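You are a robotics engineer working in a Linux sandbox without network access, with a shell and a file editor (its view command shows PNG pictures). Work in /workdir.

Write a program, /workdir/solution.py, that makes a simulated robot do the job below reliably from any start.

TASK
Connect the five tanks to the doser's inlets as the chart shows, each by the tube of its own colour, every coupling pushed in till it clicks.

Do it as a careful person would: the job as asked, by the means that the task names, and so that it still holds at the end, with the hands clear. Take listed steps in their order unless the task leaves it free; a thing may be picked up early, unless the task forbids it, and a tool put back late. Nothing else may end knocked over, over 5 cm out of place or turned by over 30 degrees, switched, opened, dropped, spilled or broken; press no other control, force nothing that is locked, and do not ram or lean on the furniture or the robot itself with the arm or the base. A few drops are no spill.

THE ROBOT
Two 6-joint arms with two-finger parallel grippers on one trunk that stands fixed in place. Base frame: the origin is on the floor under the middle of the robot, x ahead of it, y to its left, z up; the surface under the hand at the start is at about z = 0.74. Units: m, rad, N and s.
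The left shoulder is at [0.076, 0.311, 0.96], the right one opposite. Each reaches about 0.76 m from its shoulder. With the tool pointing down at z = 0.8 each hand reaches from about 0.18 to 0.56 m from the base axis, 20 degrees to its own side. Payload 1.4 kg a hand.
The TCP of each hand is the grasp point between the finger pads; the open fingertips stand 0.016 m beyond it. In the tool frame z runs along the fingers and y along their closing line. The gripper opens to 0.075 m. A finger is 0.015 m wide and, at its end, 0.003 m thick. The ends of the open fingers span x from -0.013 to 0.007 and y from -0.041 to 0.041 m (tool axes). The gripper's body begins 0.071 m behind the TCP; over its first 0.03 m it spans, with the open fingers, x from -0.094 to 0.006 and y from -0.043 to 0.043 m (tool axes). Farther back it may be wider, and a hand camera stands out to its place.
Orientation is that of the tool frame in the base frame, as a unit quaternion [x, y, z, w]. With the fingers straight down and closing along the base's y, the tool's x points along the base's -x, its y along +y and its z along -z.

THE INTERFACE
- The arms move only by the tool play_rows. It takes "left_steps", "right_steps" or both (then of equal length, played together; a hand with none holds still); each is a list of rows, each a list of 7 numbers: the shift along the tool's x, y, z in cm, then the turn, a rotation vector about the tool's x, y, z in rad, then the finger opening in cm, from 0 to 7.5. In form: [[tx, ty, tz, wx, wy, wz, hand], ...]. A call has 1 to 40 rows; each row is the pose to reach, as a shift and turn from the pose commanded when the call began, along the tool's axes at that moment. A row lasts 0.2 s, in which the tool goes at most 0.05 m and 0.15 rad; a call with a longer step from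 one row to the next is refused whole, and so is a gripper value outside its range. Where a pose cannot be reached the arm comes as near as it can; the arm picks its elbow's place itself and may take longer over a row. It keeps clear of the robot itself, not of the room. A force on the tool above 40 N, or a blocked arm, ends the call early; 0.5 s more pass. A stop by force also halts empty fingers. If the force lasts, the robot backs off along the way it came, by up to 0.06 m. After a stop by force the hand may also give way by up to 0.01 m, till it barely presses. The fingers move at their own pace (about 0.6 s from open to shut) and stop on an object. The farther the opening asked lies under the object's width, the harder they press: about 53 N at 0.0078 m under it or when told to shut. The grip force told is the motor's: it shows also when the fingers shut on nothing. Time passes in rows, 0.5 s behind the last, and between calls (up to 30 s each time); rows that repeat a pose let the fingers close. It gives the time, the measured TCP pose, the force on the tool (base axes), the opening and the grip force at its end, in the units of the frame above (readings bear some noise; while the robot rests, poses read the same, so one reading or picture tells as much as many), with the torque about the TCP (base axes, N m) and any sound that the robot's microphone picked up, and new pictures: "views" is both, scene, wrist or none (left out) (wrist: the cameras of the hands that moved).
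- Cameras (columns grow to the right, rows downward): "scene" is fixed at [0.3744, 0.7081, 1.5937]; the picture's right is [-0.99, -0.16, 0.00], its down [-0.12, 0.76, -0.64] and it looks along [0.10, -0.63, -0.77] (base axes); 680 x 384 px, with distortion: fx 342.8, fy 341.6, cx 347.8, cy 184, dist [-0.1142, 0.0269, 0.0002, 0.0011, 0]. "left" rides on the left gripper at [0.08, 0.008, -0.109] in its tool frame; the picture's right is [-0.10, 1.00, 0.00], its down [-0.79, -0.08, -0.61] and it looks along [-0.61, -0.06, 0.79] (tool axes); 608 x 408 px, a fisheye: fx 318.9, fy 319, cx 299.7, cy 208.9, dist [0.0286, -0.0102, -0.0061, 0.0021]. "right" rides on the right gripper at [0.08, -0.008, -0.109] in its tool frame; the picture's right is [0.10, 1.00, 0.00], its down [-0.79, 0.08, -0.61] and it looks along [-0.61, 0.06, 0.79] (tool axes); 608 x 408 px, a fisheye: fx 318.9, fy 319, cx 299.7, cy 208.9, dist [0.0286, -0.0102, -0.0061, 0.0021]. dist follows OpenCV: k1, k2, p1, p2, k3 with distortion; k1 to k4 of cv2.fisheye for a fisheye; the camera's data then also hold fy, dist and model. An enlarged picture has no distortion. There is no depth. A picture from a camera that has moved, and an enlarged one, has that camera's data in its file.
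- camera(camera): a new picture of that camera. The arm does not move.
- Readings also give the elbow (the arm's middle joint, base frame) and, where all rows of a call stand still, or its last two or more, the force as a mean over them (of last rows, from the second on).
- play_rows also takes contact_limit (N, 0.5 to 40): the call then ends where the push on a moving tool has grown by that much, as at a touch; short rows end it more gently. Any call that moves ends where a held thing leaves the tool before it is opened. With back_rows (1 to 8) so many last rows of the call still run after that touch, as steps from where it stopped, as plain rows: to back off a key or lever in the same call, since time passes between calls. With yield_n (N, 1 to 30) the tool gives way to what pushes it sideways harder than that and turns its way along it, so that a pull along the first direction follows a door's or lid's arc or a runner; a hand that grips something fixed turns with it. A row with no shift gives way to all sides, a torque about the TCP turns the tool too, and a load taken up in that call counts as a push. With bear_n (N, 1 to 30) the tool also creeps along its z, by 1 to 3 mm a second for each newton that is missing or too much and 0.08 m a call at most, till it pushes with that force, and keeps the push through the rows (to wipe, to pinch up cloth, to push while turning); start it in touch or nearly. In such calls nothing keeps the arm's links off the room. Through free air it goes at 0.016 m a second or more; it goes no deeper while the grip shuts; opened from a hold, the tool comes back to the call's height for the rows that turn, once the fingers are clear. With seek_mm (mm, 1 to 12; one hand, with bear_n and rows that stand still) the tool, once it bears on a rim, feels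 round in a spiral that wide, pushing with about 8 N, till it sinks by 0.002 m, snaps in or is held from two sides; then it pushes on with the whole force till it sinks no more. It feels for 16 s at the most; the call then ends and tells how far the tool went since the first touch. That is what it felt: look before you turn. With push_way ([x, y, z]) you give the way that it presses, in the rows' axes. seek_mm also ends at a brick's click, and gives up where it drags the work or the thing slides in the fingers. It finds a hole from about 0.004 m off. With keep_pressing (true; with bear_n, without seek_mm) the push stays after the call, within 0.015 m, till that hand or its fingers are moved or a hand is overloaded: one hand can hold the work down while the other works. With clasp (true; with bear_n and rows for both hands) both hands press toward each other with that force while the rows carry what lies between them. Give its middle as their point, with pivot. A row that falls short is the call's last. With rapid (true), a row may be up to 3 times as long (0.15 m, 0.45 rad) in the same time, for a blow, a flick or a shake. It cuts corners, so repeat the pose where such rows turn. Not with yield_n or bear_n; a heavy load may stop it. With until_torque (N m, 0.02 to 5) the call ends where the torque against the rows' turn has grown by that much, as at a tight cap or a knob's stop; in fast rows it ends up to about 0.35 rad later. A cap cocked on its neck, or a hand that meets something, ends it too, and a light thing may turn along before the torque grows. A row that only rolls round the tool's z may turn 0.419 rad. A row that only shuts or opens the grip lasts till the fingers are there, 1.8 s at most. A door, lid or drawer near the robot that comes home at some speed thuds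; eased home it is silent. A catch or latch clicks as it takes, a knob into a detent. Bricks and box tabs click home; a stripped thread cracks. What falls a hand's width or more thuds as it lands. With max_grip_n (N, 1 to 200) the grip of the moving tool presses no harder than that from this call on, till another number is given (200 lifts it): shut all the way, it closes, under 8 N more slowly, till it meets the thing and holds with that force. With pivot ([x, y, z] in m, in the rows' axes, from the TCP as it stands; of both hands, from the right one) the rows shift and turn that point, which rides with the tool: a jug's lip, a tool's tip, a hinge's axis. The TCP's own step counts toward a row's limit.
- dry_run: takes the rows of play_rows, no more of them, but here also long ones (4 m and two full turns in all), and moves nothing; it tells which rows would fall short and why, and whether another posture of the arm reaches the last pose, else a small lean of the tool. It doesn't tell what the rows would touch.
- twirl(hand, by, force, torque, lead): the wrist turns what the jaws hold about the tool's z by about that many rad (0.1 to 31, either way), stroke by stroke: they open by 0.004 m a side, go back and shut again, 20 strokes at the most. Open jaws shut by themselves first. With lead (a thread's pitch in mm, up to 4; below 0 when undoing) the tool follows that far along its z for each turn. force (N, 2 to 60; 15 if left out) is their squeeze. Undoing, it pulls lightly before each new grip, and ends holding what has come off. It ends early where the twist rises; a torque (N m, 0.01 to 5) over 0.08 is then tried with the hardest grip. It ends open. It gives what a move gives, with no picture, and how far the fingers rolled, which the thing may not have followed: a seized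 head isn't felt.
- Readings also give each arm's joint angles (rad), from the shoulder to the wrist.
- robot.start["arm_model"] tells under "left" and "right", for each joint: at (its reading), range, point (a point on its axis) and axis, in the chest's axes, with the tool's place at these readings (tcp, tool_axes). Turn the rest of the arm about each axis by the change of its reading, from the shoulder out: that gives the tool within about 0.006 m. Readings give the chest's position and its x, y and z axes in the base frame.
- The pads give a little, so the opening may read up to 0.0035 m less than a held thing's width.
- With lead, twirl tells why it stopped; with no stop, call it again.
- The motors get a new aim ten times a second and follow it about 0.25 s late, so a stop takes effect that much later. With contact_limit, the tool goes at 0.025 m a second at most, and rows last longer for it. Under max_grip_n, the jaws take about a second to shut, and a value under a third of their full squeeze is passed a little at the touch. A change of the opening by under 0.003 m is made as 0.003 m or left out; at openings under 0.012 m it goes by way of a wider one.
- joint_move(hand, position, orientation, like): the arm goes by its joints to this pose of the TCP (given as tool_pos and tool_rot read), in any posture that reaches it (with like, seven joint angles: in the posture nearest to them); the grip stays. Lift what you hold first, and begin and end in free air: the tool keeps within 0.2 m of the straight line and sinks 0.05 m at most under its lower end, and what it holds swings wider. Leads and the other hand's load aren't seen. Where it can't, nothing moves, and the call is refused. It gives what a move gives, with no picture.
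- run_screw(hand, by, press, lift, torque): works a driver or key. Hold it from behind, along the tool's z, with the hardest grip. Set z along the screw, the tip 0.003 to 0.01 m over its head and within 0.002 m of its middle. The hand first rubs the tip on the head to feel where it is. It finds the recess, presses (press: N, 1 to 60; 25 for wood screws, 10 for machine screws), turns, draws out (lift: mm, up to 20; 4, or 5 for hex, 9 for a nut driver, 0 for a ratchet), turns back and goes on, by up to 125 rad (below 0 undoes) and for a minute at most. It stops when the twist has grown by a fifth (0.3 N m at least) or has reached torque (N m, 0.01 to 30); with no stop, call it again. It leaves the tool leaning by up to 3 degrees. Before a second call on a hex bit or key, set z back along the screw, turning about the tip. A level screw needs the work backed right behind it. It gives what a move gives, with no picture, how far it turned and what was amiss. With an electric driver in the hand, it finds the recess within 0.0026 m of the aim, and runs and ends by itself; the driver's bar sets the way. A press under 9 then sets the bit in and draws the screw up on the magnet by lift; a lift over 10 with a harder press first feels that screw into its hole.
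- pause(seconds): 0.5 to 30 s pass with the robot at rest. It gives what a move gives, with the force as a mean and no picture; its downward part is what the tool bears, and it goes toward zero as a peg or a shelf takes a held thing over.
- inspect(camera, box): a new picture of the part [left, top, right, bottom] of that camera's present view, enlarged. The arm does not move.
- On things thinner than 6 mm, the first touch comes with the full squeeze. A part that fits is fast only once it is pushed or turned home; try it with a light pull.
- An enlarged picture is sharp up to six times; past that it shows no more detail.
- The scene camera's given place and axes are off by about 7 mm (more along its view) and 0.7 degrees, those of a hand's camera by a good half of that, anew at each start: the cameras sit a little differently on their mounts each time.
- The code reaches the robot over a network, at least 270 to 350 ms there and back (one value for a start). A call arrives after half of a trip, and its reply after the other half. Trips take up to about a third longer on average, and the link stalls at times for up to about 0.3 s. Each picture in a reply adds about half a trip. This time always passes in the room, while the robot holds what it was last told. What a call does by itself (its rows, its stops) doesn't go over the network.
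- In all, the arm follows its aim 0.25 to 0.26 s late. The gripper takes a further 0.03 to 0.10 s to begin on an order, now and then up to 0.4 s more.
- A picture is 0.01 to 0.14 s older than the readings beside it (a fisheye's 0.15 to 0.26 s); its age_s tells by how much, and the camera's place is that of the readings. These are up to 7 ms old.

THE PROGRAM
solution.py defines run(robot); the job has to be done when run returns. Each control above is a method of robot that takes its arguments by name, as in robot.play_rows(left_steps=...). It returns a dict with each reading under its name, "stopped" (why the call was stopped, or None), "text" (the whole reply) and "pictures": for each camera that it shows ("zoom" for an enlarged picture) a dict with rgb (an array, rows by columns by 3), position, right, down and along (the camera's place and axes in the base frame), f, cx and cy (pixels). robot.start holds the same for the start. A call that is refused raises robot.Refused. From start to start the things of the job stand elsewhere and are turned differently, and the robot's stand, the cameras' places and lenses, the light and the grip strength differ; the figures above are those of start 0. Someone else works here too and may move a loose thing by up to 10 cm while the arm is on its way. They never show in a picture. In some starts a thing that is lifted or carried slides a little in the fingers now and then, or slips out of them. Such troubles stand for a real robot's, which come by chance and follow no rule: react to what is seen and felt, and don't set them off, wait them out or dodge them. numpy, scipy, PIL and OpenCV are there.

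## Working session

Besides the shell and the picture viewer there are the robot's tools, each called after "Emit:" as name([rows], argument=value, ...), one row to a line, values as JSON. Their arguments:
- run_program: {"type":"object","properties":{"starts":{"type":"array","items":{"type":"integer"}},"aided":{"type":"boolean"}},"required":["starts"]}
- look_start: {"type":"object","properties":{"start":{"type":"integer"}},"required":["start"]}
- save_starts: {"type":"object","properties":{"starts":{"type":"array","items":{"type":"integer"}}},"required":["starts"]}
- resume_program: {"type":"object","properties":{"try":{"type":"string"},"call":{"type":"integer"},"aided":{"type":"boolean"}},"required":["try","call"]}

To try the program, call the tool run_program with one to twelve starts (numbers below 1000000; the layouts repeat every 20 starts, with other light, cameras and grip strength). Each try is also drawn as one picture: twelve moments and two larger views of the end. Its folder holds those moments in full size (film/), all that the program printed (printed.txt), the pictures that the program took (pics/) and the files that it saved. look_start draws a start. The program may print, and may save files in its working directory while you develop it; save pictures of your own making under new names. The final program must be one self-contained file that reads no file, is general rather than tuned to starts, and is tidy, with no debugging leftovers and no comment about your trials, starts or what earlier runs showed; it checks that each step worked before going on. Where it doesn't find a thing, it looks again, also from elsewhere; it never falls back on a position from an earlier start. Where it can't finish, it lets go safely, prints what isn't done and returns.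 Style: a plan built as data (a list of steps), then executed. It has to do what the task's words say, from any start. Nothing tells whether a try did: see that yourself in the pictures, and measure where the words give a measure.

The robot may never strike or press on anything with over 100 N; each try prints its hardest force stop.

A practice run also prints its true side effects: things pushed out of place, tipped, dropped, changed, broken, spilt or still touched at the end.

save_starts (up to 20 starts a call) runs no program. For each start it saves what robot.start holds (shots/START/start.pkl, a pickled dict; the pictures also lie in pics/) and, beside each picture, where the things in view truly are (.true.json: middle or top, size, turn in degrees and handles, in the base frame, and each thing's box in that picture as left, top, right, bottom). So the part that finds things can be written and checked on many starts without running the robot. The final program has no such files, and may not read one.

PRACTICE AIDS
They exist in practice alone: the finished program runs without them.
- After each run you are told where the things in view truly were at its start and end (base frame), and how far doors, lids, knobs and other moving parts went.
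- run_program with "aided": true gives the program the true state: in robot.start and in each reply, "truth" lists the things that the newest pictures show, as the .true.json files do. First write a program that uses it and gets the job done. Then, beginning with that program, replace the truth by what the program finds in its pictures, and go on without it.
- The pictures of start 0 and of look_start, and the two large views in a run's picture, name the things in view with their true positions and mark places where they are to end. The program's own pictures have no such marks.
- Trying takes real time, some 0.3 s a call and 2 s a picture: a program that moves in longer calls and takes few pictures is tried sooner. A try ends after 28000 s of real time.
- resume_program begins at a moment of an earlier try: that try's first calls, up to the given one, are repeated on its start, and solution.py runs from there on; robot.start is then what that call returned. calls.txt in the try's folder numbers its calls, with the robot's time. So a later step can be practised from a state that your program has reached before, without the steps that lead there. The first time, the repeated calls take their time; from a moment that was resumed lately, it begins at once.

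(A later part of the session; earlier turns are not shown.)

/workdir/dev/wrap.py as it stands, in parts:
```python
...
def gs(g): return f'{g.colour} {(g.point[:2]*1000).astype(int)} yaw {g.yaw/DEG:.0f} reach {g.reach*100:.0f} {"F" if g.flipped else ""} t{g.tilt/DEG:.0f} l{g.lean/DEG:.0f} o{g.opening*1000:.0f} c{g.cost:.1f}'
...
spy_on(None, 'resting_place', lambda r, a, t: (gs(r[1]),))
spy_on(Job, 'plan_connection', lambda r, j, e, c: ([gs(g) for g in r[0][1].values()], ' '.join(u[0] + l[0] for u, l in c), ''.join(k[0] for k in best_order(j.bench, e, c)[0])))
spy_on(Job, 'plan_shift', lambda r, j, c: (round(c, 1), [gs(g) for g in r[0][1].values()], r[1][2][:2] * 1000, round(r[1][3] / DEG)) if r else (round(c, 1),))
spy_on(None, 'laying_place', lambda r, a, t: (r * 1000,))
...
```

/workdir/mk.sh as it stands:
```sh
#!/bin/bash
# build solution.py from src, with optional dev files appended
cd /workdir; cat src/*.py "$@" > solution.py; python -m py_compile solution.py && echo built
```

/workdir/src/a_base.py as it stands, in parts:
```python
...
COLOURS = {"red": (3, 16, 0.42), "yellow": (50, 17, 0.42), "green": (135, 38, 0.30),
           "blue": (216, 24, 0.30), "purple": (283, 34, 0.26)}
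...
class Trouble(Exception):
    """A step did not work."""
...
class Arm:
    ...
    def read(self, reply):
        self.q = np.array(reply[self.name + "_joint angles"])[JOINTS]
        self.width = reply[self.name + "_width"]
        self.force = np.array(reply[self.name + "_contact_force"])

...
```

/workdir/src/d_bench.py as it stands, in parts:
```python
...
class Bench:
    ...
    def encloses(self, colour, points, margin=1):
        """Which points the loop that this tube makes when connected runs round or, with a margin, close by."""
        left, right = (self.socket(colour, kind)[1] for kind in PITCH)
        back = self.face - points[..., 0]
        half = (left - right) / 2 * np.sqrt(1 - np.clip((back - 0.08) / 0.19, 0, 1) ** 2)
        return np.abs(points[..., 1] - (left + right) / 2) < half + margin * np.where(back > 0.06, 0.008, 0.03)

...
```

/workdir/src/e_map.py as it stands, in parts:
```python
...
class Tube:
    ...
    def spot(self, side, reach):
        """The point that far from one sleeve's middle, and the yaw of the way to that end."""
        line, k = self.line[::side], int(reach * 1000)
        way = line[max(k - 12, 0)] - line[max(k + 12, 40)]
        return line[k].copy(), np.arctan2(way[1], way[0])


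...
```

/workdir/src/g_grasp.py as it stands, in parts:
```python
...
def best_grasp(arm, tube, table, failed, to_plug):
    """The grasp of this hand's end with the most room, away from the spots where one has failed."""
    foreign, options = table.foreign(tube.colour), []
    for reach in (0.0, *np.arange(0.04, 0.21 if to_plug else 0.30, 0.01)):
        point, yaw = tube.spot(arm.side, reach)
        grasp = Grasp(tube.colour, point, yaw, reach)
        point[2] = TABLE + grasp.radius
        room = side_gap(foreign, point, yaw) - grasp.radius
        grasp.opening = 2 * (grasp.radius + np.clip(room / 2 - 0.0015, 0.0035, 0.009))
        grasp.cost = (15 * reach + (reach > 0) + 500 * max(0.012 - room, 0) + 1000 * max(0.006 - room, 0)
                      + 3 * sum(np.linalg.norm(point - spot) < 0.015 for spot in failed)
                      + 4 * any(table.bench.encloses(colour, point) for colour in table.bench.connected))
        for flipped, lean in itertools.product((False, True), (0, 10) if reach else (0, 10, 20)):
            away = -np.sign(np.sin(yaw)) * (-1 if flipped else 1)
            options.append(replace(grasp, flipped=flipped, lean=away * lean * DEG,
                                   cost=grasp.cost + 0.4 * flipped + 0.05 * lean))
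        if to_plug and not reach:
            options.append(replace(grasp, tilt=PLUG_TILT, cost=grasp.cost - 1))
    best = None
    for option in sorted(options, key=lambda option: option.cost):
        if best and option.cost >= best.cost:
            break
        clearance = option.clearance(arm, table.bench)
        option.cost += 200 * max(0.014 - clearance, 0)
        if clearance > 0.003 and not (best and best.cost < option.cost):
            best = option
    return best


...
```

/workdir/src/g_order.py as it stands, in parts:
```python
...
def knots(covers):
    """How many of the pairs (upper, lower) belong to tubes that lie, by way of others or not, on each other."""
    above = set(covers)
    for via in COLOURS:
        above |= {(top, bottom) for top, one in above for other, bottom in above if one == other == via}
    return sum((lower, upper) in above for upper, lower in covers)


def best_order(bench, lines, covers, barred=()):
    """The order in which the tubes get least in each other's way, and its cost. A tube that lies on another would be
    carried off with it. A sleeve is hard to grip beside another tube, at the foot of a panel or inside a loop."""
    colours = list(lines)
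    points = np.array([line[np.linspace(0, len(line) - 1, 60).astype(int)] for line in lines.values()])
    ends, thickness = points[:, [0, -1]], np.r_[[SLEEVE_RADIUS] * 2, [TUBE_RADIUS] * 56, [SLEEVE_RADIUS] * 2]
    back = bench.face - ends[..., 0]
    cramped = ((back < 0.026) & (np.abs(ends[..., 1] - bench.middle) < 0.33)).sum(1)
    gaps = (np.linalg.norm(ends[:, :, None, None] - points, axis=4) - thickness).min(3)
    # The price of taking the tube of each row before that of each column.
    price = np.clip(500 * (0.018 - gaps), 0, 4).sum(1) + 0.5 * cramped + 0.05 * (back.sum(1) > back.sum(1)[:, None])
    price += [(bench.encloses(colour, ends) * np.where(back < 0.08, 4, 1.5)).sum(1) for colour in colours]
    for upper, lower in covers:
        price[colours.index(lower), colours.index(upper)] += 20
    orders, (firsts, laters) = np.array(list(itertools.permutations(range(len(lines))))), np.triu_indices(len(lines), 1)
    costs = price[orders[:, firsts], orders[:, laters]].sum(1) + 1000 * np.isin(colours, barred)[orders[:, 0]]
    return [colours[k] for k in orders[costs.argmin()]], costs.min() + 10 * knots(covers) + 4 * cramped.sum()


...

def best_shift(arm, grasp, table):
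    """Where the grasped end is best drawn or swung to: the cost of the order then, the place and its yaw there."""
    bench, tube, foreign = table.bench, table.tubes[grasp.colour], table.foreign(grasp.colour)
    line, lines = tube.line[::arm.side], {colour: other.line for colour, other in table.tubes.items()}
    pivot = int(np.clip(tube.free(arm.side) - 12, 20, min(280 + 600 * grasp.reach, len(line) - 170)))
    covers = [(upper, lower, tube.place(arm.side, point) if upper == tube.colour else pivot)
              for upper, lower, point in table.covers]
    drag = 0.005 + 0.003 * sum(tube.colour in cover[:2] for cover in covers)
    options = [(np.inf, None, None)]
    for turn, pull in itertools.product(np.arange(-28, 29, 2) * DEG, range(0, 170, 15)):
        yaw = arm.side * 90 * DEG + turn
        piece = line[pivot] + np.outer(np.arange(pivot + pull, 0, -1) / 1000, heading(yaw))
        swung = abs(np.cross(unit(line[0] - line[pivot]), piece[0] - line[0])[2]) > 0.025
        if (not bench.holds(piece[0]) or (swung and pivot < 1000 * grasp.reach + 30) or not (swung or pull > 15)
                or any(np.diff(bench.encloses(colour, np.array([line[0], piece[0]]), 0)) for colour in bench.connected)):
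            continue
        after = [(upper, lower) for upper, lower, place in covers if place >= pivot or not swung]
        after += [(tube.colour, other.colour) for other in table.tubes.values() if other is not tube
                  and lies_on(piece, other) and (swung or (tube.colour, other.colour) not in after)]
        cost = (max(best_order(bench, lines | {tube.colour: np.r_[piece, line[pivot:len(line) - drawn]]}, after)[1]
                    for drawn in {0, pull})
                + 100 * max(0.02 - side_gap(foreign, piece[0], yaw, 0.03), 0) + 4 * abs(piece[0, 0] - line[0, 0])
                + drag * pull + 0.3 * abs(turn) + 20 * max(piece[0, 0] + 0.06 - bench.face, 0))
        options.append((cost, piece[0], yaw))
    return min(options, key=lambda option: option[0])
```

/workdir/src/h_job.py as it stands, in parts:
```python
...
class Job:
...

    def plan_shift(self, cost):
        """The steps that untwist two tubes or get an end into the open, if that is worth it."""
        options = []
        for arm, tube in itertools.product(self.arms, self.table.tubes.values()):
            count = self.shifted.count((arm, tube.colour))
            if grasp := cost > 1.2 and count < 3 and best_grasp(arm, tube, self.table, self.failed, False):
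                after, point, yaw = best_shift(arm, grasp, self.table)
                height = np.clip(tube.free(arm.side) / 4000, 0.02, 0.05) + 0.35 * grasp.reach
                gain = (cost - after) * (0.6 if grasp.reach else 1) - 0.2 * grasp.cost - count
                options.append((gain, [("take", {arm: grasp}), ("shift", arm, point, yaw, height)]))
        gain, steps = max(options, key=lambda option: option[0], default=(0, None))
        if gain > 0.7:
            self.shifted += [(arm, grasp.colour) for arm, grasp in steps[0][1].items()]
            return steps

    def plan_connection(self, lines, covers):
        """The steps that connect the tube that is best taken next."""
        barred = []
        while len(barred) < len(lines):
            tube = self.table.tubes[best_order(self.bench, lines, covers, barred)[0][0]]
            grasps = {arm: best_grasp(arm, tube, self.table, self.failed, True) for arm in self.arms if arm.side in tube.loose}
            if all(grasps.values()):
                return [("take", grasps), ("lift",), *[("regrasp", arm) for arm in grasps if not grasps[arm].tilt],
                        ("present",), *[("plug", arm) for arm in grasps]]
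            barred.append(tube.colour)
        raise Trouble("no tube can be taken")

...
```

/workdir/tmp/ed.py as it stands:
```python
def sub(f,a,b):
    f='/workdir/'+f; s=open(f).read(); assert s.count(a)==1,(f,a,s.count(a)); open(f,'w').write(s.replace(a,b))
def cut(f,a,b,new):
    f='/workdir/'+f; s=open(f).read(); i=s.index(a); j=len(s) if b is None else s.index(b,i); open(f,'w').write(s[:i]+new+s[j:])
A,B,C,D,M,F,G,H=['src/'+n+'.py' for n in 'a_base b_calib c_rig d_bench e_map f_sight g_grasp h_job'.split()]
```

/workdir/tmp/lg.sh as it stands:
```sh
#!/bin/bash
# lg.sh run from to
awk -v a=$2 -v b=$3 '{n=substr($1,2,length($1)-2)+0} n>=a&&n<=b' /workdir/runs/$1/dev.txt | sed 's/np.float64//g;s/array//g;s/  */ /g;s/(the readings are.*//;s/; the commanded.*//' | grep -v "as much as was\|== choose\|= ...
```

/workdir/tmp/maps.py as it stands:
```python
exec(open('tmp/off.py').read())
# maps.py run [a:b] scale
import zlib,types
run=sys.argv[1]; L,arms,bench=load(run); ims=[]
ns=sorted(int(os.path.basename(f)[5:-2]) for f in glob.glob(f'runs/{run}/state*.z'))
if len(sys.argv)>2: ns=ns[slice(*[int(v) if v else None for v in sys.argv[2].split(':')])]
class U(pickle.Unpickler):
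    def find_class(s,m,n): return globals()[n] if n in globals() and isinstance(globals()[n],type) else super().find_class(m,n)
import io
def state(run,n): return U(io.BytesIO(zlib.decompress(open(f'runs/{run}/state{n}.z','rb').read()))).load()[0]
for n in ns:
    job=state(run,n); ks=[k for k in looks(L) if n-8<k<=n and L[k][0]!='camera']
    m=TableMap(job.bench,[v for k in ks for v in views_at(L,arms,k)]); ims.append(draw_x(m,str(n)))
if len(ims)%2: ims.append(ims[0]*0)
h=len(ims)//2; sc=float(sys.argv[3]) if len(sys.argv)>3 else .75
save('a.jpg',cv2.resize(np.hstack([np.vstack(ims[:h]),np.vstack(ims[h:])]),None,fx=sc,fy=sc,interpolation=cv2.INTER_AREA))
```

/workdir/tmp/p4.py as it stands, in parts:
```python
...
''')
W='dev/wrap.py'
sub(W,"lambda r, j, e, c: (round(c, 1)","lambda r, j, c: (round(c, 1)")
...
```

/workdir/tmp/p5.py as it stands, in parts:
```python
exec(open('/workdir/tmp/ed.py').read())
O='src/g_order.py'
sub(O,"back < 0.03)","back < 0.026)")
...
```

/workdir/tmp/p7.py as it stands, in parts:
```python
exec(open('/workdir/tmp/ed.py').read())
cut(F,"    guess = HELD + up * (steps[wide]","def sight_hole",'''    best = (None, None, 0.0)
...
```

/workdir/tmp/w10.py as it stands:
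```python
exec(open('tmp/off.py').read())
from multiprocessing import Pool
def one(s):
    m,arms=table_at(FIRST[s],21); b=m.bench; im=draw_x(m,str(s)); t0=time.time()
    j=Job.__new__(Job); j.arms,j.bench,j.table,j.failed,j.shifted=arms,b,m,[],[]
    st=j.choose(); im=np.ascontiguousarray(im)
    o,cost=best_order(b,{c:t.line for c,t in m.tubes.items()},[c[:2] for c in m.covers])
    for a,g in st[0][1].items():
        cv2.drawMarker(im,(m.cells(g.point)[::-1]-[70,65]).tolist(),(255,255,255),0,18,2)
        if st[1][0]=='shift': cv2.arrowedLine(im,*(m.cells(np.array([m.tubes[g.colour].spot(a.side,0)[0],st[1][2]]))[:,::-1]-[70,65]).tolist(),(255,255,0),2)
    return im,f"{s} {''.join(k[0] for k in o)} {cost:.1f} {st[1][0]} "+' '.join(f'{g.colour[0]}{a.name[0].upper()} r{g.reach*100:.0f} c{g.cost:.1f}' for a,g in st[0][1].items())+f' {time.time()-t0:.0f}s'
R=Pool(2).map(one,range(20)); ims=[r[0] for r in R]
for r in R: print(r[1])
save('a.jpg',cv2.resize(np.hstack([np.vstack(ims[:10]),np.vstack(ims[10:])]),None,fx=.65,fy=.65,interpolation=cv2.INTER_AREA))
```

```bash
cd /workdir && tmp/lg.sh 026_start4 112 240 150 | grep -v "== \|END"; tmp/lg.sh 026_start4 364 400 150 | grep "plan_\|grip" ; tmp/lg.sh 026_start11 20 400 170 | grep "plan_c"; python tmp/maps.py 026_start4 0:4 0.6; cp tmp/a.jpg tmp/c.jpg; python tmp/maps.py 026_start11 0:6 0.6; python -c "
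import cv2,numpy as np
cv2.imwrite('tmp/a.jpg',np.vstack([cv2.imread('tmp/c.jpg'),cv2.imread('tmp/a.jpg')]))"
```

```text
[117] plan_shift 4.2
[117] plan_connection ['blue [473 116] yaw 75 reach 19 F t0 l10 o12 c18.9', 'blue [ 396 -267] yaw -95 reach 0 t0 l0 o33 c0.0'] by bpyr
[120] sight_tube l [-0.5 0.1 0. ] -4
[121] sight_sleeve r [ 397.1 -265.6 750.3] -98 true ([397, -273, 748], -9.0, 90)
[125] sight_tube l [ 0.2 -0.1 0. ] 0
[126] sight_sleeve r [ 396.9 -266.1 750.6] -98 true ([397, -273, 748], -9.0, 90)
[134] grip [('l', 0.0, ([478.6, 114. , 760.3]), 0), ('r', 0.0135, ([ 396.9, -263. , 756.5]), 0)]
[149] plan_shift 4.2
[149] plan_connection ['blue [462 112] yaw 69 reach 20 F t0 l10 o12 c24.7', 'blue [ 393 -268] yaw -98 reach 0 t0 l0 o33 c0.0'] by bpyr
[152] sight_tube l [ 2.8 -1.1 0. ] 5
[153] sight_sleeve r [ 394.2 -267.2 750. ] -100 true ([395, -273, 748], -10.0, 90)
[157] sight_tube l [ 0.1 -0. 0. ] -1
[158] sight_sleeve r [ 395. -265.3 750.8] -100 true ([395, -273, 748], -10.0, 90)
[166] grip [('l', 0.0, ([471.9, 108.9, 763.8]), 0), ('r', 0.0135, ([ 395.7, -265.2, 756.5]), 0)]
[182] plan_shift 4.2
[182] plan_connection ['blue [469 201] yaw 87 reach 11 F t0 l10 o16 c9.5', 'blue [ 396 -267] yaw -98 reach 0 t0 l0 o33 c0.0'] by bpyr
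[185] sight_tube l [ 2.7 -0.1 0. ] -1
[186] sight_sleeve r [ 396.9 -266. 749.9] -100 true ([398, -273, 748], -11.0, 90)
[190] sight_tube l [-0.9 0.1 0. ] 0
[191] sight_sleeve r [ 396.5 -265.9 750.4] -100 true ([398, -273, 748], -11.0, 90)
[198] grip [('l', 0.0, ([474.8, 200. , 759.7]), 0), ('r', 0.0135, ([ 396.9, -263.9, 756.7]), 0)]
[214] plan_shift 4.2
[214] plan_connection ['blue [468 180] yaw 90 reach 13 F t0 l10 o18 c9.4', 'blue [ 393 -266] yaw -99 reach 0 t0 l0 o33 c0.0'] by bpyr
[217] sight_tube l [ 3.6 -0. 0. ] -2
[218] sight_sleeve r [ 395.2 -266.3 749.8] -100 true ([396, -272, 747], -11.0, 90)
[222] sight_tube l [-0.3 0. 0. ] 0
[223] sight_sleeve r [ 395. -267. 750.] -101 true ([396, -272, 747], -11.0, 90)
[230] grip [('l', 0.0, ([473.4, 179.8, 761.6]), 0), ('r', 0.0135, ([ 387.7, -264.4, 756. ]), 0)]
[374] plan_shift 8.1 ['yellow [ 461 -140] yaw -90 reach 0 t0 l10 o33 c0.8'] [ 448.4 -171.8] -92
[387] grip [('r', 0.0135, ([ 455.2, -135.3, 758.2]), 0)]
[25] plan_connection ['blue [255 451] yaw 93 reach 0 t0 l-0 o33 c0.0', 'blue [ 260 -129] yaw -87 reach 0 F t0 l-0 o33 c0.4'] ry pg bpryg
[125] plan_connection ['purple [343 497] yaw 107 reach 0 t0 l-0 o33 c0.0', 'purple [291 -72] yaw -92 reach 0 F t0 l-0 o33 c0.4'] ry pg ry pryg
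[222] plan_connection ['green [322 436] yaw 90 reach 0 t47 l0 o33 c-1.0', 'green [ 334 -143] yaw -91 reach 0 F t0 l-0 o33 c0.4'] ry ry ry ryg
[296] plan_connection ['yellow [391 389] yaw 90 reach 0 t0 l-20 o28 c5.6', 'yellow [ 435 -189] yaw -84 reach 0 t0 l0 o33 c0.0'] ry ry ry ry ry
```

View /workdir/tmp/a.jpg

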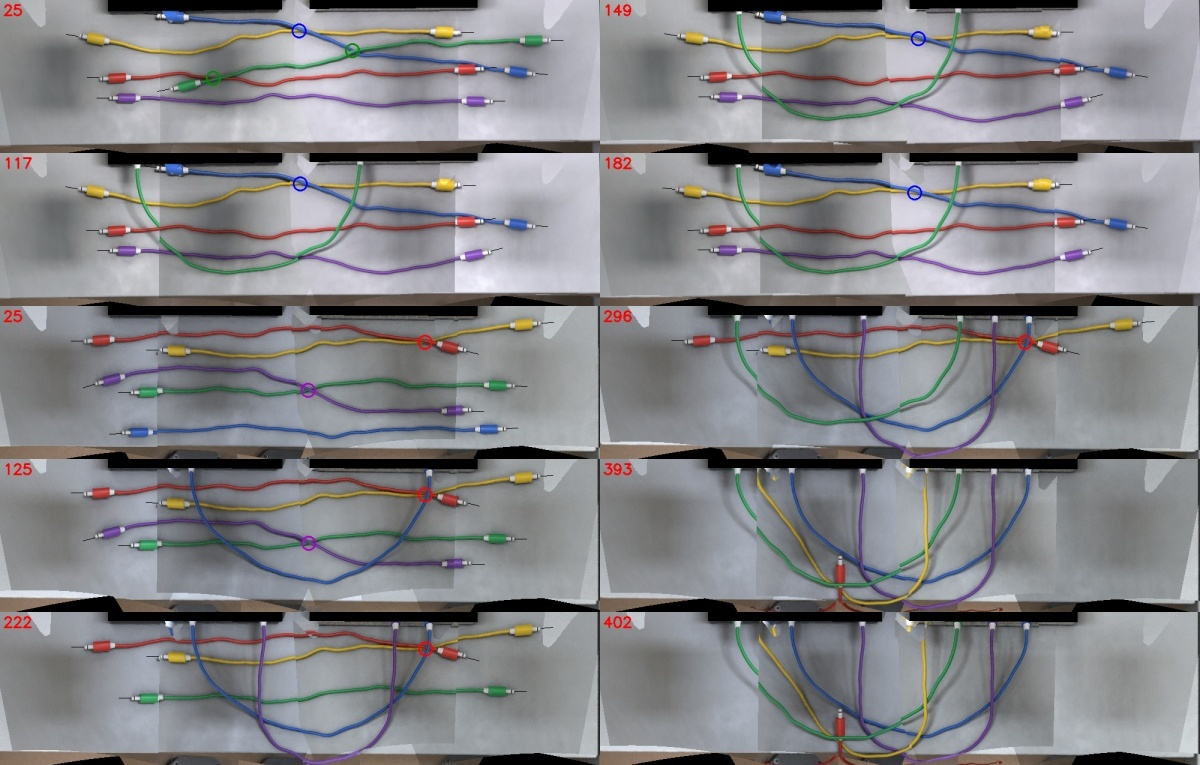

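```bash
cd /workdir && cat > tmp/p8.py <<'EOF'
exec(open('/workdir/tmp/ed.py').read())
O='src/g_order.py'
sub(D,"margin * np.where(back > 0.06, 0.008, 0.03)","margin * np.interp(back, (0.06, 0.10), (0.065, 0.008))")
sub(O,"def best_order(bench, lines, covers, barred=()):","def best_order(bench, lines, covers, hard):")
sub(O,"""carried off with it. A sleeve is hard to grip beside another tube, at the foot of a panel or inside a loop.\"\"\"""","""carried off with it. A sleeve is hard to grip beside another tube, at the foot of a panel or inside a loop; hard
    lists the colour, place and cost of ends that are known to be so.\"\"\"""")
sub(O,"""    orders, (firsts, laters)""","""    known = np.array([sum(cost for which, point, cost in hard if which == colour and np.linalg.norm(pair - point, axis=1).min() < 0.03)
                      for colour, pair in zip(colours, ends)]) / 2
    orders, (firsts, laters)""")
sub(O,"+ 1000 * np.isin(colours, barred)[orders[:, 0]]","+ known[orders[:, 0]] + known.sum()")
sub(O,"def best_shift(arm, grasp, table):","def best_shift(arm, grasp, table, hard):")
sub(O,"""        cost = (max(best_order(bench, lines | {tube.colour: np.r_[piece, line[pivot:len(line) - drawn]]}, after)[1]
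                    for drawn in {0, pull})
""","""        # The far end may or may not follow.
        costs = [best_order(bench, lines | {tube.colour: np.r_[piece, line[pivot:len(line) - drawn]]}, after, hard)[1]
                 for drawn in {0, pull}]
        cost = (0.8 * max(costs) + 0.2 * min(costs)
""")
cut(H,"    def plan_shift(self, cost):","        options = []","""    def plan_shift(self, cost, hard):
        \"\"\"The steps that untwist two tubes or get an end into the open, if that is worth it.\"\"\"
""")
sub(H,"best_shift(arm, grasp, self.table)","best_shift(arm, grasp, self.table, hard)")
cut(H,"    def plan_connection(self",None,'''    def plan_connection(self, grasps):
        """The steps that connect a tube."""
        if not all(grasps.values()):
            raise Trouble("no tube can be taken")
        return [("take", grasps), ("lift",), *[("regrasp", arm) for arm in grasps if not grasps[arm].tilt],
                ("present",), *[("plug", arm) for arm in grasps]]

    def choose(self):
        """The steps for the next tube."""
        lines = {colour: tube.line for colour, tube in self.table.tubes.items()}
        covers = [(upper, lower) for upper, lower, _ in self.table.covers]
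        if len(self.bench.connected) == len(COLOURS):
            return []
        if not lines:
            raise Trouble("no loose tube is seen")
        grasps, hard = {}, []
        while True:
            (first, *_), cost = best_order(self.bench, lines, covers, hard)
            if first in grasps:
                break
            tube = self.table.tubes[first]
            grasps[first] = {arm: best_grasp(arm, tube, self.table, self.failed, True) for arm in self.arms if arm.side in tube.loose}
            hard += [(first, tube.spot(arm.side, 0)[0], grasp.cost if grasp else 60)
                     for arm, grasp in grasps[first].items() if not grasp or grasp.cost > 5]
        return (self.plan_shift(cost, hard) or self.plan_connection(grasps[first])) + [("map_table",), ("choose",)]
''')
sub('dev/wrap.py',"""lambda r, j, e, c: ([gs(g) for g in r[0][1].values()], ' '.join(u[0] + l[0] for u, l in c), ''.join(k[0] for k in best_order(j.bench, e, c)[0])))""","""lambda r, j, e: ([gs(g) for g in r[0][1].values()], ' '.join(u[0] + l[0] for u, l, _ in j.table.covers)))""")
sub('dev/wrap.py',"""lambda r, j, c: (round(c, 1), [gs""","""lambda r, j, c, h: (round(c, 1), [(k, round(v)) for k, _, v in h], [gs""")
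sub('dev/wrap.py',"if r else (round(c, 1),))","if r else (round(c, 1), [(k, round(v)) for k, _, v in h]))")
sub('tmp/w10.py',"[c[:2] for c in m.covers])","[c[:2] for c in m.covers],[])")
EOF
python tmp/p8.py; ./mk.sh dev/wrap.py dev/e18.py; python tmp/w10.py | paste - - 
```

```text
built
0 gpbyr 11.3 shift gL r0 c2.5 2s	1 gyprb 76.7 shift yL r8 c2.7 3s
2 rybgp 6.3 shift gL r0 c0.0 3s	3 yrbgp 76.7 shift yL r0 c10.3 3s
4 gbpyr 18.1 shift bL r23 c6.1 3s	5 bpygr 2.1 shift yL r0 c0.5 4s
6 rgpyb 14.9 shift gL r14 c4.0 2s	7 yrgbp 54.7 shift rR r0 c0.4 3s
8 pgryb 15.2 shift yL r8 c3.1 3s	9 gpyrb 13.8 shift pR r4 c2.5 3s
10 rybpg 12.8 shift yL r0 c1.0 3s	11 prybg 2.1 lift pL r0 c0.0 pR r0 c0.4 3s
12 ygrbp 5.9 shift bL r0 c0.4 2s	13 ygpbr 7.4 shift gL r22 c4.7 2s
14 gypbr 41.6 shift gL r11 c3.6 3s	15 ybprg 87.9 shift yR r0 c0.4 4s
16 yprbg 5.8 shift yR r0 c0.0 3s	17 rpygb 3.4 shift gL r0 c0.0 2s
18 rygpb 12.4 shift rR r9 c3.7 2s	19 pyrbg 5.2 lift pL r0 c-1.0 pR r0 c0.4 3s
```

Emit:
run_program(starts=[1,3,4,7,8,11], aided=true)

```text
start 1: the program ran to its end; ended at 1404 s after 772 calls; force stops 0; side effects: none; picture: runs/028_start1/film.png
truly, at the start (base frame, m): green tube middle [0.412, 0.091, 0.75]; green coupling middle [0.446, 0.379, 0.747], turned -174.0 degrees; green coupling middle [0.337, -0.192, 0.747], turned 162.0 degrees; yellow tube middle [0.387, 0.153, 0.744]; yellow coupling middle [0.38, 0.441, 0.752], turned -11.0 degrees; yellow coupling middle [0.406, -0.138, 0.747], turned 0.0 degrees; blue tube middle [0.275, 0.147, 0.743]; blue coupling middle [0.276, 0.441, 0.747], turned 0.0 degrees; blue coupling middle [0.274, -0.146, 0.747], turned 0.0 degrees; red tube middle [0.409, 0.236, 0.744]; red coupling middle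 [0.431, 0.528, 0.748], turned -10.0 degrees; red coupling middle [0.418, -0.057, 0.747], turned 5.0 degrees; purple tube middle [0.388, 0.318, 0.744]; purple coupling middle [0.373, 0.61, 0.748], turned 1.0 degrees; purple coupling middle [0.436, 0.032, 0.748], turned 20.0 degrees; filter column middle [0.338, -0.629, 0.782], turned -180.0 degrees
truly, at the end (base frame, m): green tube middle [0.327, 0.278, 0.761]; green coupling middle [0.444, 0.469, 0.79], turned -89.0 degrees; green coupling middle [0.444, 0.085, 0.79], turned 90.0 degrees; yellow tube middle [0.308, 0.273, 0.761]; yellow coupling middle [0.444, 0.417, 0.79], turned -90.0 degrees; yellow coupling middle [0.444, 0.135, 0.79], turned 91.0 degrees; blue tube middle [0.322, 0.175, 0.768]; blue coupling middle [0.444, 0.365, 0.79], turned -90.0 degrees; blue coupling middle [0.444, -0.015, 0.79], turned 91.0 degrees; red tube middle [0.324, 0.125, 0.767]; red coupling middle [0.444, 0.313, 0.79], turned -90.0 degrees; red coupling middle [0.444, -0.065, 0.79], turned 90.0 degrees; purple tube middle [0.303, 0.149, 0.76]; purple coupling middle [0.444, 0.261, 0.79], turned -90.0 degrees; purple coupling middle [0.444, 0.035, 0.79], turned 91.0 degrees; filter column middle [0.338, -0.629, 0.782], turned -180.0 degrees
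5 772 sy sy sy sg sp sg sr sb g P P y P P p P P r P P b P P

start 3: the program ran to its end; ended at 1218 s after 714 calls; force stops 1, the hardest at 40 N; side effects: none; picture: runs/028_start3/film.png
truly, at the start (base frame, m): green tube middle [0.411, -0.051, 0.744]; green coupling middle [0.373, 0.239, 0.747], turned 3.0 degrees; green coupling middle [0.434, -0.34, 0.747], turned -4.0 degrees; yellow tube middle [0.488, 0.04, 0.746]; yellow coupling middle [0.477, 0.332, 0.748], turned 6.0 degrees; yellow coupling middle [0.482, -0.253, 0.748], turned -2.0 degrees; blue tube middle [0.32, 0.04, 0.743]; blue coupling middle [0.318, 0.333, 0.747], turned 0.0 degrees; blue coupling middle [0.322, -0.253, 0.747], turned 0.0 degrees; red tube middle [0.491, 0.164, 0.745]; red coupling middle [0.502, 0.456, 0.748], turned -3.0 degrees; red coupling middle [0.47, -0.127, 0.748], turned -8.0 degrees; purple tube middle [0.424, 0.038, 0.743]; purple coupling middle [0.446, 0.328, 0.747], turned 1.0 degrees; purple coupling middle [0.38, -0.25, 0.747], turned -7.0 degrees
truly, at the end (base frame, m): green tube middle [0.375, 0.127, 0.765]; green coupling middle [0.494, 0.319, 0.79], turned -90.0 degrees; green coupling middle [0.494, -0.065, 0.79], turned 90.0 degrees; yellow tube middle [0.372, 0.105, 0.763]; yellow coupling middle [0.494, 0.267, 0.79], turned -90.0 degrees; yellow coupling middle [0.494, -0.015, 0.79], turned 91.0 degrees; blue tube middle [0.374, 0.023, 0.763]; blue coupling middle [0.494, 0.215, 0.79], turned -90.0 degrees; blue coupling middle [0.494, -0.165, 0.79], turned 89.0 degrees; red tube middle [0.375, -0.018, 0.763]; red coupling middle [0.494, 0.163, 0.79], turned -89.0 degrees; red coupling middle [0.494, -0.215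, 0.79], turned 89.0 degrees; purple tube middle [0.367, -0.013, 0.77]; purple coupling middle [0.494, 0.111, 0.79], turned -90.0 degrees; purple coupling middle [0.494, -0.115, 0.79], turned 88.0 degrees
5 714 sy sp sy sp sg r P P b P P y P P sg g P P p P P

start 4: the program ran to its end; ended at 1089 s after 613 calls; force stops 0; side effects: none; picture: runs/028_start4/film.png
truly, at the start (base frame, m): green tube middle [0.428, -0.006, 0.745]; green coupling middle [0.379, 0.283, 0.748], turned 13.0 degrees; green coupling middle [0.45, -0.298, 0.747], turned 0.0 degrees; yellow tube middle [0.459, 0.142, 0.743]; yellow coupling middle [0.46, 0.431, 0.747], turned -12.0 degrees; yellow coupling middle [0.465, -0.15, 0.747], turned -4.0 degrees; blue tube middle [0.45, 0.014, 0.744]; blue coupling middle [0.496, 0.302, 0.747], turned -3.0 degrees; blue coupling middle [0.397, -0.273, 0.747], turned -9.0 degrees; red tube middle [0.395, 0.105, 0.743]; red coupling middle [0.394, 0.398, 0.747], turned 3.0 degrees; red coupling middle [0.402, -0.188, 0.747], turned 1.0 degrees; purple tube middle [0.355, 0.09, 0.743]; purple coupling middle [0.361, 0.383, 0.747], turned -1.0 degrees; purple coupling middle [0.35, -0.203, 0.747], turned -1.0 degrees; filter column middle [0.388, -0.729, 0.782], turned -180.0 degrees
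truly, at the end (base frame, m): green tube middle [0.378, 0.175, 0.764]; green coupling middle [0.494, 0.369, 0.79], turned 90.0 degrees; green coupling middle [0.494, -0.015, 0.79], turned -90.0 degrees; yellow tube middle [0.357, 0.174, 0.762]; yellow coupling middle [0.494, 0.317, 0.79], turned -90.0 degrees; yellow coupling middle [0.494, 0.035, 0.79], turned 91.0 degrees; blue tube middle [0.373, 0.075, 0.769]; blue coupling middle [0.494, 0.265, 0.79], turned -90.0 degrees; blue coupling middle [0.494, -0.115, 0.79], turned 90.0 degrees; red tube middle [0.373, 0.026, 0.769]; red coupling middle [0.494, 0.213, 0.79], turned -90.0 degrees; red coupling middle [0.494, -0.165, 0.79], turned 90.0 degrees; purple tube middle [0.352, 0.049, 0.76]; purple coupling middle [0.494, 0.161, 0.79], turned -90.0 degrees; purple coupling middle [0.494, -0.065, 0.79], turned 90.0 degrees; filter column middle [0.388, -0.729, 0.782], turned -180.0 degrees
5 613 sy [77 take: the left hand missed its tube] sb sb sp g P P y P P p P P b P P r P P

start 7: the program ran to its end; ended at 1858 s after 1105 calls; force stops 1, the hardest at 48 N; side effects: green feed b is still touched; picture: runs/028_start7/film.png
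truly, at the start (base frame, m): green tube middle [0.375, -0.032, 0.744]; green coupling middle [0.425, 0.256, 0.747], turned -13.0 degrees; green coupling middle [0.339, -0.323, 0.747], turned -8.0 degrees; yellow tube middle [0.436, 0.035, 0.743]; yellow coupling middle [0.446, 0.328, 0.747], turned -2.0 degrees; yellow coupling middle [0.429, -0.257, 0.747], turned -1.0 degrees; blue tube middle [0.266, 0.025, 0.743]; blue coupling middle [0.259, 0.318, 0.747], turned 1.0 degrees; blue coupling middle [0.272, -0.268, 0.747], turned 1.0 degrees; red tube middle [0.4, 0.169, 0.744]; red coupling middle [0.46, 0.456, 0.747], turned -11.0 degrees; red coupling middle [0.337, -0.117, 0.747], turned -17.0 degrees; purple tube middle [0.322, 0.07, 0.743]; purple coupling middle [0.34, 0.363, 0.747], turned -3.0 degrees; purple coupling middle [0.306, -0.222, 0.747], turned -3.0 degrees
truly, at the end (base frame, m): green tube middle [0.306, 0.108, 0.786]; green coupling middle [0.328, 0.373, 0.755], turned -160.0 degrees; green coupling middle [0.33, -0.148, 0.835], turned -180.0 degrees; yellow tube middle [0.305, 0.129, 0.767]; yellow coupling middle [0.444, 0.267, 0.79], turned 90.0 degrees; yellow coupling middle [0.444, -0.015, 0.79], turned -90.0 degrees; blue tube middle [0.323, 0.028, 0.775]; blue coupling middle [0.444, 0.215, 0.79], turned -89.0 degrees; blue coupling middle [0.444, -0.165, 0.79], turned 89.0 degrees; red tube middle [0.325, -0.015, 0.773]; red coupling middle [0.444, 0.163, 0.79], turned -89.0 degrees; red coupling middle [0.444, -0.215, 0.79], turned 89.0 degrees; purple tube middle [0.313, -0.022, 0.763]; purple coupling middle [0.444, 0.111, 0.79], turned -89.0 degrees; purple coupling middle [0.444, -0.115, 0.79], turned 91.0 degrees
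4 1105 sr sy sr sy sy sr sy p P P [347 take: the left hand missed its tube] sg y P P r P P b P P sg g [767 regrasp: the green coupling is not where it was] L g [819 regrasp: the green coupling is not clearly seen] L [841 take: the green coupling is not where it was] g [886 regrasp: the green tube has moved] L g [940 regrasp: the green coupling is not clearly seen] L g [994 regrasp: the green tube has moved] L g [1048 regrasp: the green tube has moved] L g [1104 regrasp: the green coupling is not clearly seen]

start 8: the program ran to its end; ended at 1017 s after 587 calls; force stops 0; side effects: none; picture: runs/028_start8/film.png
truly, at the start (base frame, m): green tube middle [0.345, -0.043, 0.744]; green coupling middle [0.339, 0.25, 0.747], turned 1.0 degrees; green coupling middle [0.361, -0.336, 0.748], turned 7.0 degrees; yellow tube middle [0.376, -0.146, 0.743]; yellow coupling middle [0.439, 0.14, 0.747], turned -12.0 degrees; yellow coupling middle [0.314, -0.433, 0.747], turned -12.0 degrees; blue tube middle [0.291, -0.054, 0.743]; blue coupling middle [0.274, 0.238, 0.747], turned 3.0 degrees; blue coupling middle [0.309, -0.347, 0.747], turned 3.0 degrees; red tube middle [0.368, 0.035, 0.744]; red coupling middle [0.372, 0.328, 0.747], turned -1.0 degrees; red coupling middle [0.367, -0.258, 0.748], turned 1.0 degrees; purple tube middle [0.319, 0.097, 0.744]; purple coupling middle [0.304, 0.388, 0.748], turned 0.0 degrees; purple coupling middle [0.401, -0.176, 0.748], turned 34.0 degrees
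truly, at the end (base frame, m): green tube middle [0.325, 0.072, 0.763]; green coupling middle [0.444, 0.269, 0.79], turned -89.0 degrees; green coupling middle [0.444, -0.115, 0.79], turned 89.0 degrees; yellow tube middle [0.31, 0.061, 0.76]; yellow coupling middle [0.444, 0.217, 0.79], turned -90.0 degrees; yellow coupling middle [0.444, -0.066, 0.79], turned 92.0 degrees; blue tube middle [0.324, -0.029, 0.766]; blue coupling middle [0.444, 0.165, 0.79], turned -90.0 degrees; blue coupling middle [0.444, -0.215, 0.79], turned 90.0 degrees; red tube middle [0.324, -0.078, 0.764]; red coupling middle [0.444, 0.113, 0.79], turned -89.0 degrees; red coupling middle [0.444, -0.265, 0.79], turned 90.0 degrees; purple tube middle [0.303, -0.054, 0.758]; purple coupling middle [0.444, 0.061, 0.79], turned -90.0 degrees; purple coupling middle [0.444, -0.165, 0.79], turned 90.0 degrees
5 587 sy sb p P P g P P r P P sy b P P y P P

start 11: the program ran to its end; ended at 1005 s after 569 calls; force stops 0; side effects: none; picture: runs/028_start11/film.png
truly, at the start (base frame, m): green tube middle [0.337, 0.151, 0.743]; green coupling middle [0.326, 0.444, 0.747], turned 1.0 degrees; green coupling middle [0.341, -0.141, 0.747], turned -1.0 degrees; yellow tube middle [0.411, 0.108, 0.743]; yellow coupling middle [0.394, 0.399, 0.747], turned -2.0 degrees; yellow coupling middle [0.444, -0.183, 0.747], turned 6.0 degrees; blue tube middle [0.265, 0.165, 0.743]; blue coupling middle [0.259, 0.458, 0.747], turned 1.0 degrees; blue coupling middle [0.269, -0.128, 0.747], turned 1.0 degrees; red tube middle [0.427, 0.23, 0.744]; red coupling middle [0.413, 0.522, 0.747], turned 4.0 degrees; red coupling middle [0.405, -0.061, 0.748], turned -14.0 degrees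; purple tube middle [0.336, 0.217, 0.744]; purple coupling middle [0.347, 0.504, 0.747], turned 15.0 degrees; purple coupling middle [0.3, -0.07, 0.747], turned 2.0 degrees; filter column middle [0.338, -0.629, 0.782], turned -180.0 degrees
truly, at the end (base frame, m): green tube middle [0.324, 0.277, 0.768]; green coupling middle [0.444, 0.469, 0.79], turned -90.0 degrees; green coupling middle [0.444, 0.085, 0.79], turned 91.0 degrees; yellow tube middle [0.308, 0.271, 0.76]; yellow coupling middle [0.444, 0.417, 0.79], turned -90.0 degrees; yellow coupling middle [0.444, 0.135, 0.79], turned 91.0 degrees; blue tube middle [0.324, 0.175, 0.767]; blue coupling middle [0.444, 0.365, 0.79], turned -90.0 degrees; blue coupling middle [0.444, -0.015, 0.79], turned 91.0 degrees; red tube middle [0.324, 0.126, 0.765]; red coupling middle [0.444, 0.313, 0.79], turned -90.0 degrees; red coupling middle [0.444, -0.065, 0.79], turned 90.0 degrees; purple tube middle [0.302, 0.15, 0.759]; purple coupling middle [0.444, 0.261, 0.79], turned -90.0 degrees; purple coupling middle [0.444, 0.035, 0.79], turned 91.0 degrees; filter column middle [0.338, -0.629, 0.782], turned -180.0 degrees
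5 569 p P P sr r P P y P P b P P g P P
```

```bash
cd /workdir && tmp/lg.sh 028_start7 690 830 160 | grep -v "== \|END\|laying"; python tmp/maps.py 028_start7 0:20 0.55
```

```text
[690] press 20 False 48 aim [ 473.1 -164. 790.4] at [ 472.8 -165.3 791.1] [-6.1 -0.5 6.2]
[702] plan_shift 6.3 [('green', 6)] ['green [ 350 -286] yaw -87 reach 0 t0 l0 o33 c0.0'] [ 347. -333.7] -86
[705] sight_sleeve r [ 348.9 -288.8 748.6] -87 true ([346, -291, 748], 3.0, 90)
[708] sight_sleeve r [ 348.9 -288.3 748.9] -87 true ([346, -291, 748], 3.0, 90)
[714] grip [('r', 0.0138, ([ 349.6, -287.3, 755.8]), 0)]
[734] plan_shift 8.0 [('green', 8)]
[734] plan_connection ['green [347 80] yaw 71 reach 17 F t0 l0 o23 c8.0', 'green [ 342 -332] yaw -87 reach 0 t47 l0 o33 c-1.0'] 
[737] sight_tube l [-0.8 0.3 0. ] 1
[738] sight_sleeve r [ 340.9 -332.5 748.8] -87 true ([339, -335, 747], 3.0, 90)
[741] sight_tube l [-0.9 0.3 0. ] 1
[742] sight_sleeve r [ 340. -333. 748.9] -87 true ([339, -335, 747], 3.0, 90)
[748] grip [('l', 0.0032, ([345.5, 85.1, 754.3]), 0), ('r', 0.0133, ([ 337.9, -322.8, 755.1]), 46)]
[756] resting_place green [337 472] yaw 90 reach 0 t47 l0 o34 c0.0
[767] sight_sleeve TROUBLE the green coupling is not where it was
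[786] plan_shift 6.0 [('green', 6)]
[786] plan_connection ['green [298 163] yaw 137 reach 4 F t0 l0 o23 c6.0', 'green [ 344 -252] yaw -55 reach 0 t47 l0 o33 c-1.0'] 
[789] sight_tube l [-2.6 -2.8 0. ] -3
[790] sight_sleeve r [ 343.5 -253.9 748.3] -58 true ([343, -257, 748], -148.0, 90)
[792] sight_tube l [-1.4 -1.4 0. ] 0
[793] sight_sleeve r [ 343.5 -254.7 749. ] -58 true ([343, -257, 748], -148.0, 90)
[800] grip [('l', 0.0027, ([292.9, 161.6, 755.8]), 0), ('r', 0.0131, ([ 335.2, -246.8, 755.6]), 47)]
[808] resting_place green [337 392] yaw 90 reach 0 t47 l0 o34 c0.0
[819] sight_sleeve TROUBLE the green coupling is not clearly seen
```

View /workdir/tmp/a.jpg

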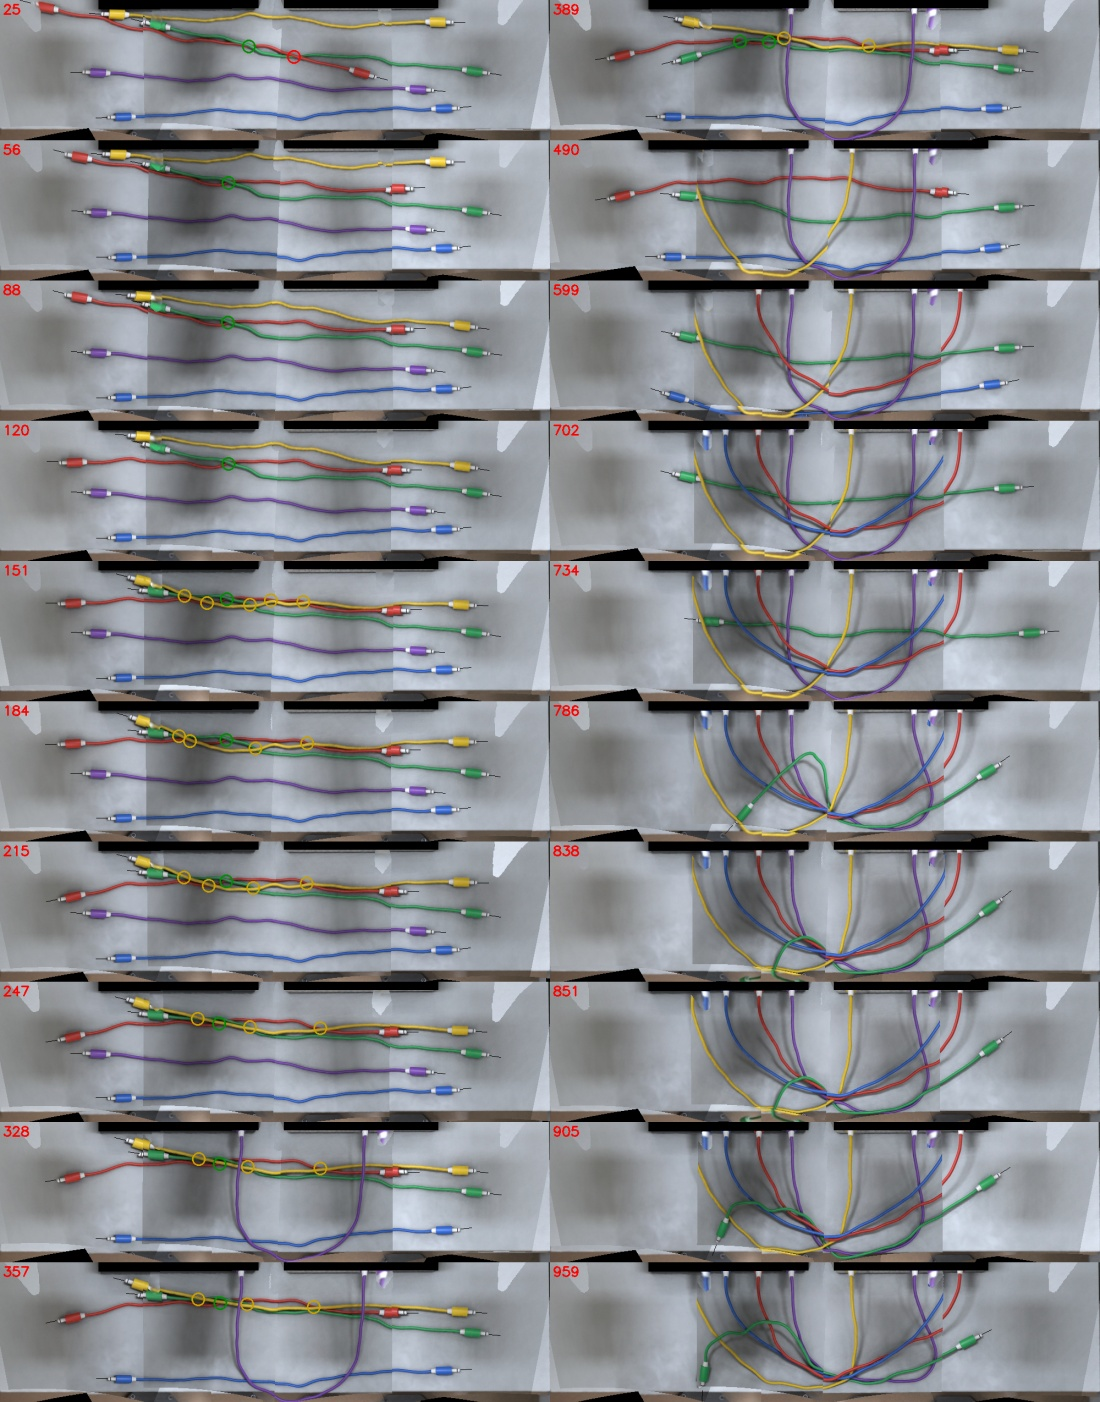

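```bash
cd /workdir && cat > tmp/p9.py <<'EOF'
exec(open('/workdir/tmp/ed.py').read())
O='src/g_order.py'
sub(G,"""+ 4 * any(table.bench.encloses(colour, point) for colour in table.bench.connected))""","""+ (12 if reach else 3) * any(table.bench.encloses(colour, point, 0) for colour in table.bench.connected))""")
sub(O,"""    price += [(bench.encloses(colour, ends) * np.where(back < 0.08, 4, 1.5)).sum(1) for colour in colours]
""","""    inside = {colour: (bench.encloses(colour, ends) * np.where(back < 0.08, 4, 1.5)).sum(1) for colour in COLOURS}
    price += [inside[colour] for colour in colours]
""")
sub(O,"""    return [colours[k] for k in orders[costs.argmin()]], costs.min() + 10 * knots(covers) + 4 * cramped.sum()""","""    always = 10 * knots(covers) + 4 * cramped.sum() + known.sum() + sum(inside[colour].sum() for colour in bench.connected)
    return [colours[k] for k in orders[costs.argmin()]], costs.min() + always""")
sub(O,"+ known[orders[:, 0]] + known.sum()","+ known[orders[:, 0]]")
EOF
python tmp/p9.py; ./mk.sh dev/wrap.py dev/e18.py
```

```text
built
```

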